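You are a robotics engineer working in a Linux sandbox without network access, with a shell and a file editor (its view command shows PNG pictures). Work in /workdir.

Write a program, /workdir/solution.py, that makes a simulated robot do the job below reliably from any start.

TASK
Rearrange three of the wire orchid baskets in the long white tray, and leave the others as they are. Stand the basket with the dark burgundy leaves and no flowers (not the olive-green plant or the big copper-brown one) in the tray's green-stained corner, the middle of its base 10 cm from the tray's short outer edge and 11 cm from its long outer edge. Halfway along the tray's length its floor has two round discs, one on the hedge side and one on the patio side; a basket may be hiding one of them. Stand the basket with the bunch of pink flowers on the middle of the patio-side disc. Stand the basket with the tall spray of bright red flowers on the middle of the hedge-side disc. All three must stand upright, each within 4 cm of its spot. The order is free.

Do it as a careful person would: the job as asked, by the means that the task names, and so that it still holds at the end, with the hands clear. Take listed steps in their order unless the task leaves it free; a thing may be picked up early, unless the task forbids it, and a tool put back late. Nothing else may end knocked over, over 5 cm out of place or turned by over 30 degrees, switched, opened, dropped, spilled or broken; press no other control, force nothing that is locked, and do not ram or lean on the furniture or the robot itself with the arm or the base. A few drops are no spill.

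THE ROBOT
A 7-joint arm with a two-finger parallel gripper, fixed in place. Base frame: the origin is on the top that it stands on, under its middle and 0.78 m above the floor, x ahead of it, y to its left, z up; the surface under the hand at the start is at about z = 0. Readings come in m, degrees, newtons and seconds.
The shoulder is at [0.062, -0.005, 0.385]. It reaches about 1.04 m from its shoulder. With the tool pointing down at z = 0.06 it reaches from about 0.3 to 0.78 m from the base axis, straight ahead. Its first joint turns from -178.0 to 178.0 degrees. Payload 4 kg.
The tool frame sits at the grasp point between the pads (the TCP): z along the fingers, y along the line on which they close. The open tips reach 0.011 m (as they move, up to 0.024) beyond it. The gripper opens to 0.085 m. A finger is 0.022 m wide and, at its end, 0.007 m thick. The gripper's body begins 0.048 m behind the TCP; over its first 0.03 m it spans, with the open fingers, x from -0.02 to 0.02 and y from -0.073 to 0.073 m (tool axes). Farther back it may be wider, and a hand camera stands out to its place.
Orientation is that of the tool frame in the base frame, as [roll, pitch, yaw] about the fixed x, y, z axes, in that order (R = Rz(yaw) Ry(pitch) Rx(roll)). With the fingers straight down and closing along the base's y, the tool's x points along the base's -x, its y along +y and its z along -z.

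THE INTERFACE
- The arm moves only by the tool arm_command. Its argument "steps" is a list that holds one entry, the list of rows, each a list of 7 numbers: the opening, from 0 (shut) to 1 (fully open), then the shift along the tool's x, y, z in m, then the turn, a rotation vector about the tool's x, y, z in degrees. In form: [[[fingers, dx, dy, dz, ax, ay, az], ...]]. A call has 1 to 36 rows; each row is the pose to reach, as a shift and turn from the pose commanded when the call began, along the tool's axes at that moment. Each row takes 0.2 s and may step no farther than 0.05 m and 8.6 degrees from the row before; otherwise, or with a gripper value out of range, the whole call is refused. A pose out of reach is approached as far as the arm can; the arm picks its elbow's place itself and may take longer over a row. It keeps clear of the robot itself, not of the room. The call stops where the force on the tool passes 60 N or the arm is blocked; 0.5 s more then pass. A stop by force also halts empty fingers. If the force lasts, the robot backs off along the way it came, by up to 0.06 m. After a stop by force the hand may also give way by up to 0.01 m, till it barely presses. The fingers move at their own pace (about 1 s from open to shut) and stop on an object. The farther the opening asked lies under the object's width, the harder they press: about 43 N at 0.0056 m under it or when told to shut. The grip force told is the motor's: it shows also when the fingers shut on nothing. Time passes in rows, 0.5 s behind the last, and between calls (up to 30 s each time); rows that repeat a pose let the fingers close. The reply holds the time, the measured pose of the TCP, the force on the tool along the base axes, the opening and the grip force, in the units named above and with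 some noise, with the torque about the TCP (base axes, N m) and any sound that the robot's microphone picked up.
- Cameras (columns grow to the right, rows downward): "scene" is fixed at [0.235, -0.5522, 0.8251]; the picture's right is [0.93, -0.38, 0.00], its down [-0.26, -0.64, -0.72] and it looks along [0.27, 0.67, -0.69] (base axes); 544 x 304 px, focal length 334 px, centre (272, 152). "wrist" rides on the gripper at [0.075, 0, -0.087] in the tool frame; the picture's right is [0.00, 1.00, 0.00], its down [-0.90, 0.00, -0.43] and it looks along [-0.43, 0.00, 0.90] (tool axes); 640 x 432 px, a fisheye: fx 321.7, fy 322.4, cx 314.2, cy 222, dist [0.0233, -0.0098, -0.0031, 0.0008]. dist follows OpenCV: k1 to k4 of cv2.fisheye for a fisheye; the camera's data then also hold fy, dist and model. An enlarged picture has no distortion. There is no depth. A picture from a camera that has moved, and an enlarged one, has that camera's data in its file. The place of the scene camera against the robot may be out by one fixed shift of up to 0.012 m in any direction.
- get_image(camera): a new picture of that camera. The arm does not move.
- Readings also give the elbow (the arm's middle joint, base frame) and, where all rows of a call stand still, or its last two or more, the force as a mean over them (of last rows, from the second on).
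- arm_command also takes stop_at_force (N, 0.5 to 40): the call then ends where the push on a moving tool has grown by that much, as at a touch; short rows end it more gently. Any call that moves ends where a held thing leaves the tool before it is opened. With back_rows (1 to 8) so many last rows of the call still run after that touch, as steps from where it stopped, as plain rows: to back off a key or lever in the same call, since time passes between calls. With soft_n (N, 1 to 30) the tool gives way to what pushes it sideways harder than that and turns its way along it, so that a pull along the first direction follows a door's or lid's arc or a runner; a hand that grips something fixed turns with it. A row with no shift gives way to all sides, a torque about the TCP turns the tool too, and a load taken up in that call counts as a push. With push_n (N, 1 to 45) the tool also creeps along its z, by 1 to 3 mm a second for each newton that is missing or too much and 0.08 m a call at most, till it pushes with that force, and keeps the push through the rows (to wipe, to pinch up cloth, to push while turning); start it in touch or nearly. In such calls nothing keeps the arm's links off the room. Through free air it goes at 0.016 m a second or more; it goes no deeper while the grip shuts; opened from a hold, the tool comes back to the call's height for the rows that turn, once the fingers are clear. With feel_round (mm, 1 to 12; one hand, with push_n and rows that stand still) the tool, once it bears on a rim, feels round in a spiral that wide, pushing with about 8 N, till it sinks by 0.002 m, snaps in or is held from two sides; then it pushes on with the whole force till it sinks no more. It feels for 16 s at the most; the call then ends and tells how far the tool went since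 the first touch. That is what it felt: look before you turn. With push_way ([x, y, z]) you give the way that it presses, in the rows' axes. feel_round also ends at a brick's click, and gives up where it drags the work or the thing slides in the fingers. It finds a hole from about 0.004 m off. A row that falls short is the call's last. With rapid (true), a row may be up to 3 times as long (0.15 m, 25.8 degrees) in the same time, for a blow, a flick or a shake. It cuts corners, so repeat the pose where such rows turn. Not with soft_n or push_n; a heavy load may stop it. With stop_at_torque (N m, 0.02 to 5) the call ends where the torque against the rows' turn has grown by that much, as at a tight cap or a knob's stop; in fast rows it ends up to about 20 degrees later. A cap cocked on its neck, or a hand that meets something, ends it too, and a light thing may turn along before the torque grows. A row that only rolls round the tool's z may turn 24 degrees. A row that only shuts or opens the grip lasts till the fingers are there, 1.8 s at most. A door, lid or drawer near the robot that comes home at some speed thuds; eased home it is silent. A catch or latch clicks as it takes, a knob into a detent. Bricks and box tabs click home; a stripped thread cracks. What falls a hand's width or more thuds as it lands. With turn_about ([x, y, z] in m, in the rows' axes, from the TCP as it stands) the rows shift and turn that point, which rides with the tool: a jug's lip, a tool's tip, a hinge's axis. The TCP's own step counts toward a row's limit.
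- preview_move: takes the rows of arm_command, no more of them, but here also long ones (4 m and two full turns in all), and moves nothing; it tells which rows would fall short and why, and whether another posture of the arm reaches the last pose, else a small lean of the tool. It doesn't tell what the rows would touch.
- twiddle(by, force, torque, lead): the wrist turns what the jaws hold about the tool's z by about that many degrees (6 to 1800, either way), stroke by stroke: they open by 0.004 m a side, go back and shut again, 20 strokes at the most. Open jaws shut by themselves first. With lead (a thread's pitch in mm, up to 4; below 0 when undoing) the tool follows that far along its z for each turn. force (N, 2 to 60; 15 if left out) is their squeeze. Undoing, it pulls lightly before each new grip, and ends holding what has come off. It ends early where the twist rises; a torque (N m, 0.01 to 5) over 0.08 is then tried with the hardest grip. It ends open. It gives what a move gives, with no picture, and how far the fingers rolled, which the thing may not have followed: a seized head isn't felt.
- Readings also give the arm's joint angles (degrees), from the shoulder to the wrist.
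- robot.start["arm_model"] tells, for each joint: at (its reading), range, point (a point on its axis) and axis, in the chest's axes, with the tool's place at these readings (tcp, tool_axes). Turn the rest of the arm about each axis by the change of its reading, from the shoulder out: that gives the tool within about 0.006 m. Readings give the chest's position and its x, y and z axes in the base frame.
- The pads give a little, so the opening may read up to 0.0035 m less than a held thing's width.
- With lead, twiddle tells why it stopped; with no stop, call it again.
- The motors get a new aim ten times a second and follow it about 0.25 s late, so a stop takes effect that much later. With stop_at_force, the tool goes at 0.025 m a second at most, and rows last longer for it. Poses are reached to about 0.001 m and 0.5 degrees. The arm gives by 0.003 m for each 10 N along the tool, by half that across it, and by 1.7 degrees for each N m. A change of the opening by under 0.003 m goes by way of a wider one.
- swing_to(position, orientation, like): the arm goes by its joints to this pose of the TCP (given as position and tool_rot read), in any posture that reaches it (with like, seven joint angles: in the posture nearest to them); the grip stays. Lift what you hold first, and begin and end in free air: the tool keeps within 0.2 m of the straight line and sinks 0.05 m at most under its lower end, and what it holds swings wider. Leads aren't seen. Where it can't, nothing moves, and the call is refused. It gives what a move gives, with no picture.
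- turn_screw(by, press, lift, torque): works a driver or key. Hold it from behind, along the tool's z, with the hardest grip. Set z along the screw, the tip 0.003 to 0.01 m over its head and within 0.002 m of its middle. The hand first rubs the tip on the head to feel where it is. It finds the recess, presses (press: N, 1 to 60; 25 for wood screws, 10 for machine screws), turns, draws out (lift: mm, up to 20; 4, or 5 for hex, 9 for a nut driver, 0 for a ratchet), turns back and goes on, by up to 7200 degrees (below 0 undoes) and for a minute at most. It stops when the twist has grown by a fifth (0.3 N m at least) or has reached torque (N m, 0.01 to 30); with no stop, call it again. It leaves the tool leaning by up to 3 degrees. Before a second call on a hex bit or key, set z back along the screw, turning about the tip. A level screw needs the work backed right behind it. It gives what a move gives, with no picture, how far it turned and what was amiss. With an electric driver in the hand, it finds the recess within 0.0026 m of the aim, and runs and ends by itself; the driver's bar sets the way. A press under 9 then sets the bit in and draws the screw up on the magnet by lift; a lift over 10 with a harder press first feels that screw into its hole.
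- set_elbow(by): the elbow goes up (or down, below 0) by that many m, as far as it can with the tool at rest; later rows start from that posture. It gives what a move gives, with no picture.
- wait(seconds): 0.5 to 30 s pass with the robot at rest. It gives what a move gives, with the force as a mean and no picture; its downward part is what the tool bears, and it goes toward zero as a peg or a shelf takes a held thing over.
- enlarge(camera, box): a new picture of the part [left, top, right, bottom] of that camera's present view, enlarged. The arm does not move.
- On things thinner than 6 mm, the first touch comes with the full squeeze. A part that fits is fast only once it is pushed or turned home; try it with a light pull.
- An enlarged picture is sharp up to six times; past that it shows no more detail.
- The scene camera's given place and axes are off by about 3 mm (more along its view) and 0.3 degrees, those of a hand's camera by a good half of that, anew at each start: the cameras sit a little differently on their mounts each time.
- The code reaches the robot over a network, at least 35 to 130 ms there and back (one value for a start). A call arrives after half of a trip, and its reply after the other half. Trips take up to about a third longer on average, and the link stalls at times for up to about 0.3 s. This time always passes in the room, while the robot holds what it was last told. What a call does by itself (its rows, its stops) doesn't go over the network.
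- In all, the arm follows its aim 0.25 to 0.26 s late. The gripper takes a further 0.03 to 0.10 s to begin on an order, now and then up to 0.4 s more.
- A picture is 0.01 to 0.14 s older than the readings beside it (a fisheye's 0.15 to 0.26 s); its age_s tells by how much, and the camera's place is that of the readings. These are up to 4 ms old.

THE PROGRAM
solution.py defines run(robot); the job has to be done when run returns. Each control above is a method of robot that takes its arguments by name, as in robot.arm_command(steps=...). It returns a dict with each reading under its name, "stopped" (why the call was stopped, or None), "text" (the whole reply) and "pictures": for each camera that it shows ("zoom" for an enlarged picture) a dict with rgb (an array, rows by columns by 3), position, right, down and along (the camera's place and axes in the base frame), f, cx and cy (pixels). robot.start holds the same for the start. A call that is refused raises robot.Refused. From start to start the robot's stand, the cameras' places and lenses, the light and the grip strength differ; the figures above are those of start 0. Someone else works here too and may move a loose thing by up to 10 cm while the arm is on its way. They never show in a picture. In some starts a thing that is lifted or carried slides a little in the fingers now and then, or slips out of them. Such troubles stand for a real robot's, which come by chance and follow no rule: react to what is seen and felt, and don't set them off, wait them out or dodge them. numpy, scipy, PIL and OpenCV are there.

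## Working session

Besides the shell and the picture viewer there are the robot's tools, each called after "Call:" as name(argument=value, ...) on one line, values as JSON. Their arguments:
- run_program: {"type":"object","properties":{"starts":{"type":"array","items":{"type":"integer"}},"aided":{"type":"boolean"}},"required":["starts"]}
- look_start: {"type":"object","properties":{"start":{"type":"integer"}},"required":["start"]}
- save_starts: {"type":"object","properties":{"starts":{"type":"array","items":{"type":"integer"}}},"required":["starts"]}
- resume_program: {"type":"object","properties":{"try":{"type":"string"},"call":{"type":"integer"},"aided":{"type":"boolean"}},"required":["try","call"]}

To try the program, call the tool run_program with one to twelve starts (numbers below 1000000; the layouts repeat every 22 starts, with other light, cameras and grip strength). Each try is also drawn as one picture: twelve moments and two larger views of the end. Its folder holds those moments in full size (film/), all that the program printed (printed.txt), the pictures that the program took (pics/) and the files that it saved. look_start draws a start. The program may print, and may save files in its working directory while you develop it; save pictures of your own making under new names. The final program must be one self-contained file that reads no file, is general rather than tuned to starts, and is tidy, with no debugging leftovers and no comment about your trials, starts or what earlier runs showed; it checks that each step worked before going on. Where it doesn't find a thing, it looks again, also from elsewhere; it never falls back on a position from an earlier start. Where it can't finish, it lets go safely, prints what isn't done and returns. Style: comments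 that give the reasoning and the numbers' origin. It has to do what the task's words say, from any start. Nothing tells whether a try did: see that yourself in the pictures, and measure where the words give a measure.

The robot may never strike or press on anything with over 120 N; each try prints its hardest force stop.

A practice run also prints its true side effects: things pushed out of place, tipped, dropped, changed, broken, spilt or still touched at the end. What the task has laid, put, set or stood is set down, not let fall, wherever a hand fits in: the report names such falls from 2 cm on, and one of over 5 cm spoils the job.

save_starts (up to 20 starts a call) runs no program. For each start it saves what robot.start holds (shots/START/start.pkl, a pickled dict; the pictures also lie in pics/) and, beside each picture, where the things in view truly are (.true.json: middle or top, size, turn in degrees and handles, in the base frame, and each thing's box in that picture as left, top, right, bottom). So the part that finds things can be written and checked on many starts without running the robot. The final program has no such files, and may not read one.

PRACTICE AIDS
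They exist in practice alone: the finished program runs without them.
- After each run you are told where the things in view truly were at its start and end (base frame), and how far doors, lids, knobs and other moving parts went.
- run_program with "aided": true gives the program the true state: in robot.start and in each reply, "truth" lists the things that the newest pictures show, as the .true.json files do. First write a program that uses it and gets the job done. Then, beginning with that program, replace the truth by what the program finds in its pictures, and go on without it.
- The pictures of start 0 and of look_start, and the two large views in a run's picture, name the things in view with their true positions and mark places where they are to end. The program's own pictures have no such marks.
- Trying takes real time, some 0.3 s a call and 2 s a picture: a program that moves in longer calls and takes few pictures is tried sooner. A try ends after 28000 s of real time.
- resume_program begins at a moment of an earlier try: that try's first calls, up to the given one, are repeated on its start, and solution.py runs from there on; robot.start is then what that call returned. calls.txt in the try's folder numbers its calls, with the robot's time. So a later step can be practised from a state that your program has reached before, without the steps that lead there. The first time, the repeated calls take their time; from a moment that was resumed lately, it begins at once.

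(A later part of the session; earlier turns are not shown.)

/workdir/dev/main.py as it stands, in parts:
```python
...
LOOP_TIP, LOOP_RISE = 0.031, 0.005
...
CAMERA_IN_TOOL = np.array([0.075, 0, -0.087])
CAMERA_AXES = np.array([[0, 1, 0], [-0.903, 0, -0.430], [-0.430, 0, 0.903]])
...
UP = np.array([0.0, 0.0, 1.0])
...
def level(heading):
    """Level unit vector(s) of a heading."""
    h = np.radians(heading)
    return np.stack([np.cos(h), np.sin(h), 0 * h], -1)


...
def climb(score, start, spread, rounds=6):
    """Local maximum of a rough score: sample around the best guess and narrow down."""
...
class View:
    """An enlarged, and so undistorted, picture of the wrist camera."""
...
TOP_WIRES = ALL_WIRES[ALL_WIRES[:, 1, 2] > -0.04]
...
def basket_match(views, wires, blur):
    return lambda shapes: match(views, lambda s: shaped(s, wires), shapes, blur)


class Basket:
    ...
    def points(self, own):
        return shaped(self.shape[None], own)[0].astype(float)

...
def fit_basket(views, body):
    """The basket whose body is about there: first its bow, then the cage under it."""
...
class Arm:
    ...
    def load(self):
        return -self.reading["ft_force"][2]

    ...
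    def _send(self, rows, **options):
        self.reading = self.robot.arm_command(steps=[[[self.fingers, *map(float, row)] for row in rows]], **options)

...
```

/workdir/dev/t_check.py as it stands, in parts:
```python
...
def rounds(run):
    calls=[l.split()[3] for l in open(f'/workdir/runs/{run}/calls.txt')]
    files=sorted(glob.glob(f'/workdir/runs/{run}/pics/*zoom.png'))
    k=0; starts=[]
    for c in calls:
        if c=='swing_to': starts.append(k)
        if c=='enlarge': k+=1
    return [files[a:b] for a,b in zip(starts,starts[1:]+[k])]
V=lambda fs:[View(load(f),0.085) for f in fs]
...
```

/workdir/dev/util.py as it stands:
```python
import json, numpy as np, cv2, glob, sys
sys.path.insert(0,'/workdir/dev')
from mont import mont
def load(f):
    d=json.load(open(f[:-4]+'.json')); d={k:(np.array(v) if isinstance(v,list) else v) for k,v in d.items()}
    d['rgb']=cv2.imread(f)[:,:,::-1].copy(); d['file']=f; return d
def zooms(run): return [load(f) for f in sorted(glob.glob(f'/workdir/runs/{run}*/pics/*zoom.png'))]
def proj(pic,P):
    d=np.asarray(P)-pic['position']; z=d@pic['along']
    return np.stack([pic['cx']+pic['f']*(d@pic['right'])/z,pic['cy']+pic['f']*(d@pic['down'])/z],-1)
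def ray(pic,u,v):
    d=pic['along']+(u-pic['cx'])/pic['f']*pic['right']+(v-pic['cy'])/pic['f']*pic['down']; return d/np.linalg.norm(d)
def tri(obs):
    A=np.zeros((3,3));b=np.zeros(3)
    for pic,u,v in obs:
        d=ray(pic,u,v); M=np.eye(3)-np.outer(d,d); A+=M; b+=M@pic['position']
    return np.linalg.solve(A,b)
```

View /workdir/dev/c.png

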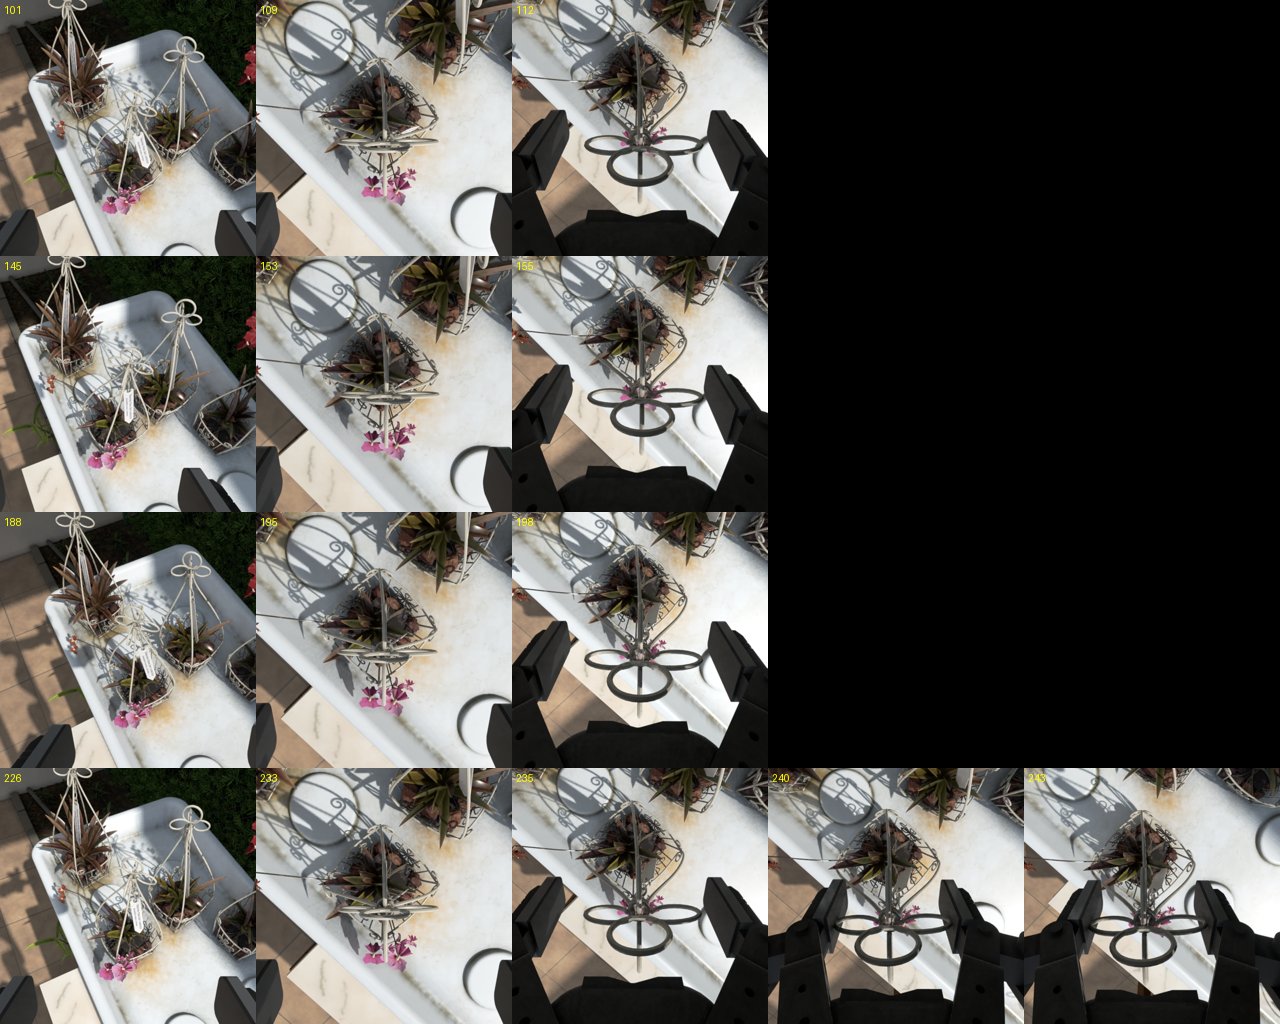

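```bash
cd /workdir && cat > dev/t_604.py <<'E'
import sys
sys.path.insert(0,'/workdir/dev')
from t_check import *
np.set_printoptions(suppress=True,linewidth=200,precision=1)
def look(run,n,body):
    fs=rounds(run)[n]; b=fit_basket(V(fs[8:11]),np.array([*body,0.045]))
    p=load(fs[12]); A=Rotation.from_matrix(np.array([p[k] for k in('right','down','along')]).T@CAMERA_AXES).as_matrix(); tcp=p['position']-A@CAMERA_IN_TOOL
    vs=V(fs[8:11])+[View(load(f),0.085) for f in fs[11:13]]
    sh,s=climb(basket_match(vs,TOP_WIRES,0.001),b.shape,[.002,.002,.002,1,0,0,0,0,.001],8); c=Basket(sh,s)
    def tips(b):
        T=b.points(np.array([level(h)*LOOP_TIP+LOOP_RISE*UP for h in (45,135,225,315)])); L=(T-tcp)@A; return 1000*L[np.argsort(L[:,1])[[0,-1]]].ravel()
    print(run,n,'reach %.1f knot z %.1f'%(1000*b.shape[8],1000*b.knot[2]),'score %.2f'%b.score,'tilt %.0f'%np.degrees(np.arccos(-A[2,2])),'tips in tool',tips(b),'| 5 views: reach %.1f z %.1f'%(1000*sh[8],1000*sh[2]),tips(c),flush=True)
for n in (1,2,3,4): look('024_start604111',n,(0.738,0.246))
for run,body in (('024_start26303',(0.736,0.243)),('024_start48505',(0.736,0.243)),('024_start260707',(0.736,0.243)),('024_start159606',(0.771,0.279)),('024_start15202',(0.806,0.314))): look(run,1,body)
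E
python3 dev/t_604.py; awk '$1>=84 && $1<=175 {printf "%s:%s:%s  ", $1,$2,$4} ' runs/024_start604111/calls.txt | sed 's/arm_command/A/g; s/enlarge/e/g' | fold -w 200
```

```text
024_start604111 1 reach 30.8 knot z 226.9 score 0.50 tilt 15 tips in tool [  3.8 -29.9  -8.3   3.6  31.6  -8.5] | 5 views: reach 28.8 z 227.0 [  3.6 -28.2  -8.6   3.9  29.3  -8.6]
024_start604111 2 reach 28.7 knot z 229.1 score 0.51 tilt 15 tips in tool [  3.  -27.7  -7.8   2.9  29.6  -7.7] | 5 views: reach 28.6 z 227.8 [  3.1 -27.5  -6.5   3.6  29.6  -6.2]
024_start604111 3 reach 31.9 knot z 227.0 score 0.51 tilt 15 tips in tool [  1.  -31.8  -8.4   0.9  32.   -8.5] | 5 views: reach 31.1 z 226.3 [  1.1 -31.2  -7.7   1.1  30.9  -7.7]
024_start604111 4 reach 30.8 knot z 226.8 score 0.50 tilt 15 tips in tool [  2.7 -28.4  -8.8   2.3  33.2  -8.9] | 5 views: reach 28.8 z 226.7 [  2.1 -26.6  -8.8   2.2  31.1  -8.9]
024_start26303 1 reach 30.0 knot z 227.3 score 0.50 tilt 15 tips in tool [  1.4 -31.5  -9.4   1.2  28.5  -9.5] | 5 views: reach 28.8 z 226.5 [  1.2 -31.   -8.7   1.3  26.5  -8.7]
024_start48505 1 reach 30.7 knot z 225.1 score 0.50 tilt 15 tips in tool [  1.5 -30.4  -8.8   1.6  31.   -8.5] | 5 views: reach 29.0 z 225.7 [  1.1 -29.4  -9.5   1.6  28.6  -9.1]
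024_start260707 1 reach 29.5 knot z 228.1 score 0.51 tilt 15 tips in tool [  0.2 -27.8  -7.6  -0.1  31.2  -7.5] | 5 views: reach 29.0 z 227.3 [  0.3 -27.2  -6.8   0.4  30.7  -6.6]
024_start159606 1 reach 30.2 knot z 226.3 score 0.51 tilt 20 tips in tool [  1.2 -31.1  -7.8   1.4  29.3  -7.7] | 5 views: reach 28.6 z 227.3 [  1.2 -28.9  -8.8   1.4  28.4  -8.7]
024_start15202 1 reach 29.8 knot z 233.0 score 0.51 tilt 25 tips in tool [  7.9 -31.1  -8.5   7.8  28.6  -8.4] | 5 views: reach 28.1 z 231.3 [  7.9 -30.5  -6.6   8.6  25.8  -6.2]
84:131.9:A  85:132.0:e  86:134.8:preview_move  87:136.3:A  88:137.2:A  89:138.4:A  90:138.5:e  91:143.2:A  92:143.3:e  93:145.6:A  94:146.8:wait  95:148.6:A  96:150.2:wait  97:152.3:A  98:154.1:A  99:
155.3:A  100:156.1:A  101:157.4:A  102:161.5:swing_to  103:161.6:e  104:164.4:A  105:164.5:e  106:166.0:A  107:166.1:e  108:167.8:A  109:167.9:e  110:169.5:A  111:169.6:e  112:171.3:A  113:171.4:e  11
4:172.8:A  115:173.0:e  116:174.4:A  117:174.6:e  118:183.8:A  119:184.0:e  120:186.1:A  121:186.2:e  122:188.6:A  123:188.8:e  124:190.9:preview_move  125:192.4:A  126:193.7:A  127:194.9:A  128:195.1
:e  129:199.5:A  130:199.6:e  131:202.2:A  132:203.3:wait  133:204.5:A  134:206.2:wait  135:208.3:A  136:209.9:A  137:210.9:A  138:211.8:A  139:213.2:A  140:217.2:swing_to  141:217.3:e  142:220.1:A  1
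43:220.2:e  144:222.0:A  145:222.2:e  146:223.8:A  147:224.0:e  148:226.4:A  149:226.5:e  150:228.2:A  151:228.3:e  152:229.8:A  153:229.9:e  154:231.9:A  155:232.1:e  156:244.4:A  157:244.6:e  158:24
6.5:A  159:246.7:e  160:248.7:A  161:248.8:e  162:251.3:preview_move  163:252.9:A  164:253.8:A  165:255.6:A  166:255.7:e  167:260.2:A  168:260.4:e  169:262.7:A  170:264.3:wait  171:266.0:A  172:267.8:
A  173:269.2:A  174:270.3:A  175:274.4:swing_to  
```

```bash
cd /workdir && md5sum solution.py runs/024_start*/solution.py | awk '{print $1}' | sort | uniq -c; grep -n -E "^(import|from) " solution.py; echo "--- suspicious words:"; grep -n -i -E "\bopen\(|pickle|truth|imwrite|debug|trial|todo|np\.(load|save)" solution.py; echo "--- prints:"; grep -n "print(" solution.py; echo "--- leftover background jobs:"; pgrep -af "MemAvailable|dev/t_" | grep -v pgrep
```

```text
     13 53b50d64c999da94cd46ada31493c2c5
12:import cv2
13:import numpy as np
14:from scipy.optimize import linear_sum_assignment
15:from scipy.spatial import cKDTree
16:from scipy.spatial.transform import Rotation
--- suspicious words:
--- prints:
949:            print("All three stand upright; from their spots:",
977:            print(f"Looking again: {trouble}.")
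979:    print("Not done, or not confirmed:", ", ".join(f"the {name} basket" for name in job.left or ORDER))
--- leftover background jobs:
```

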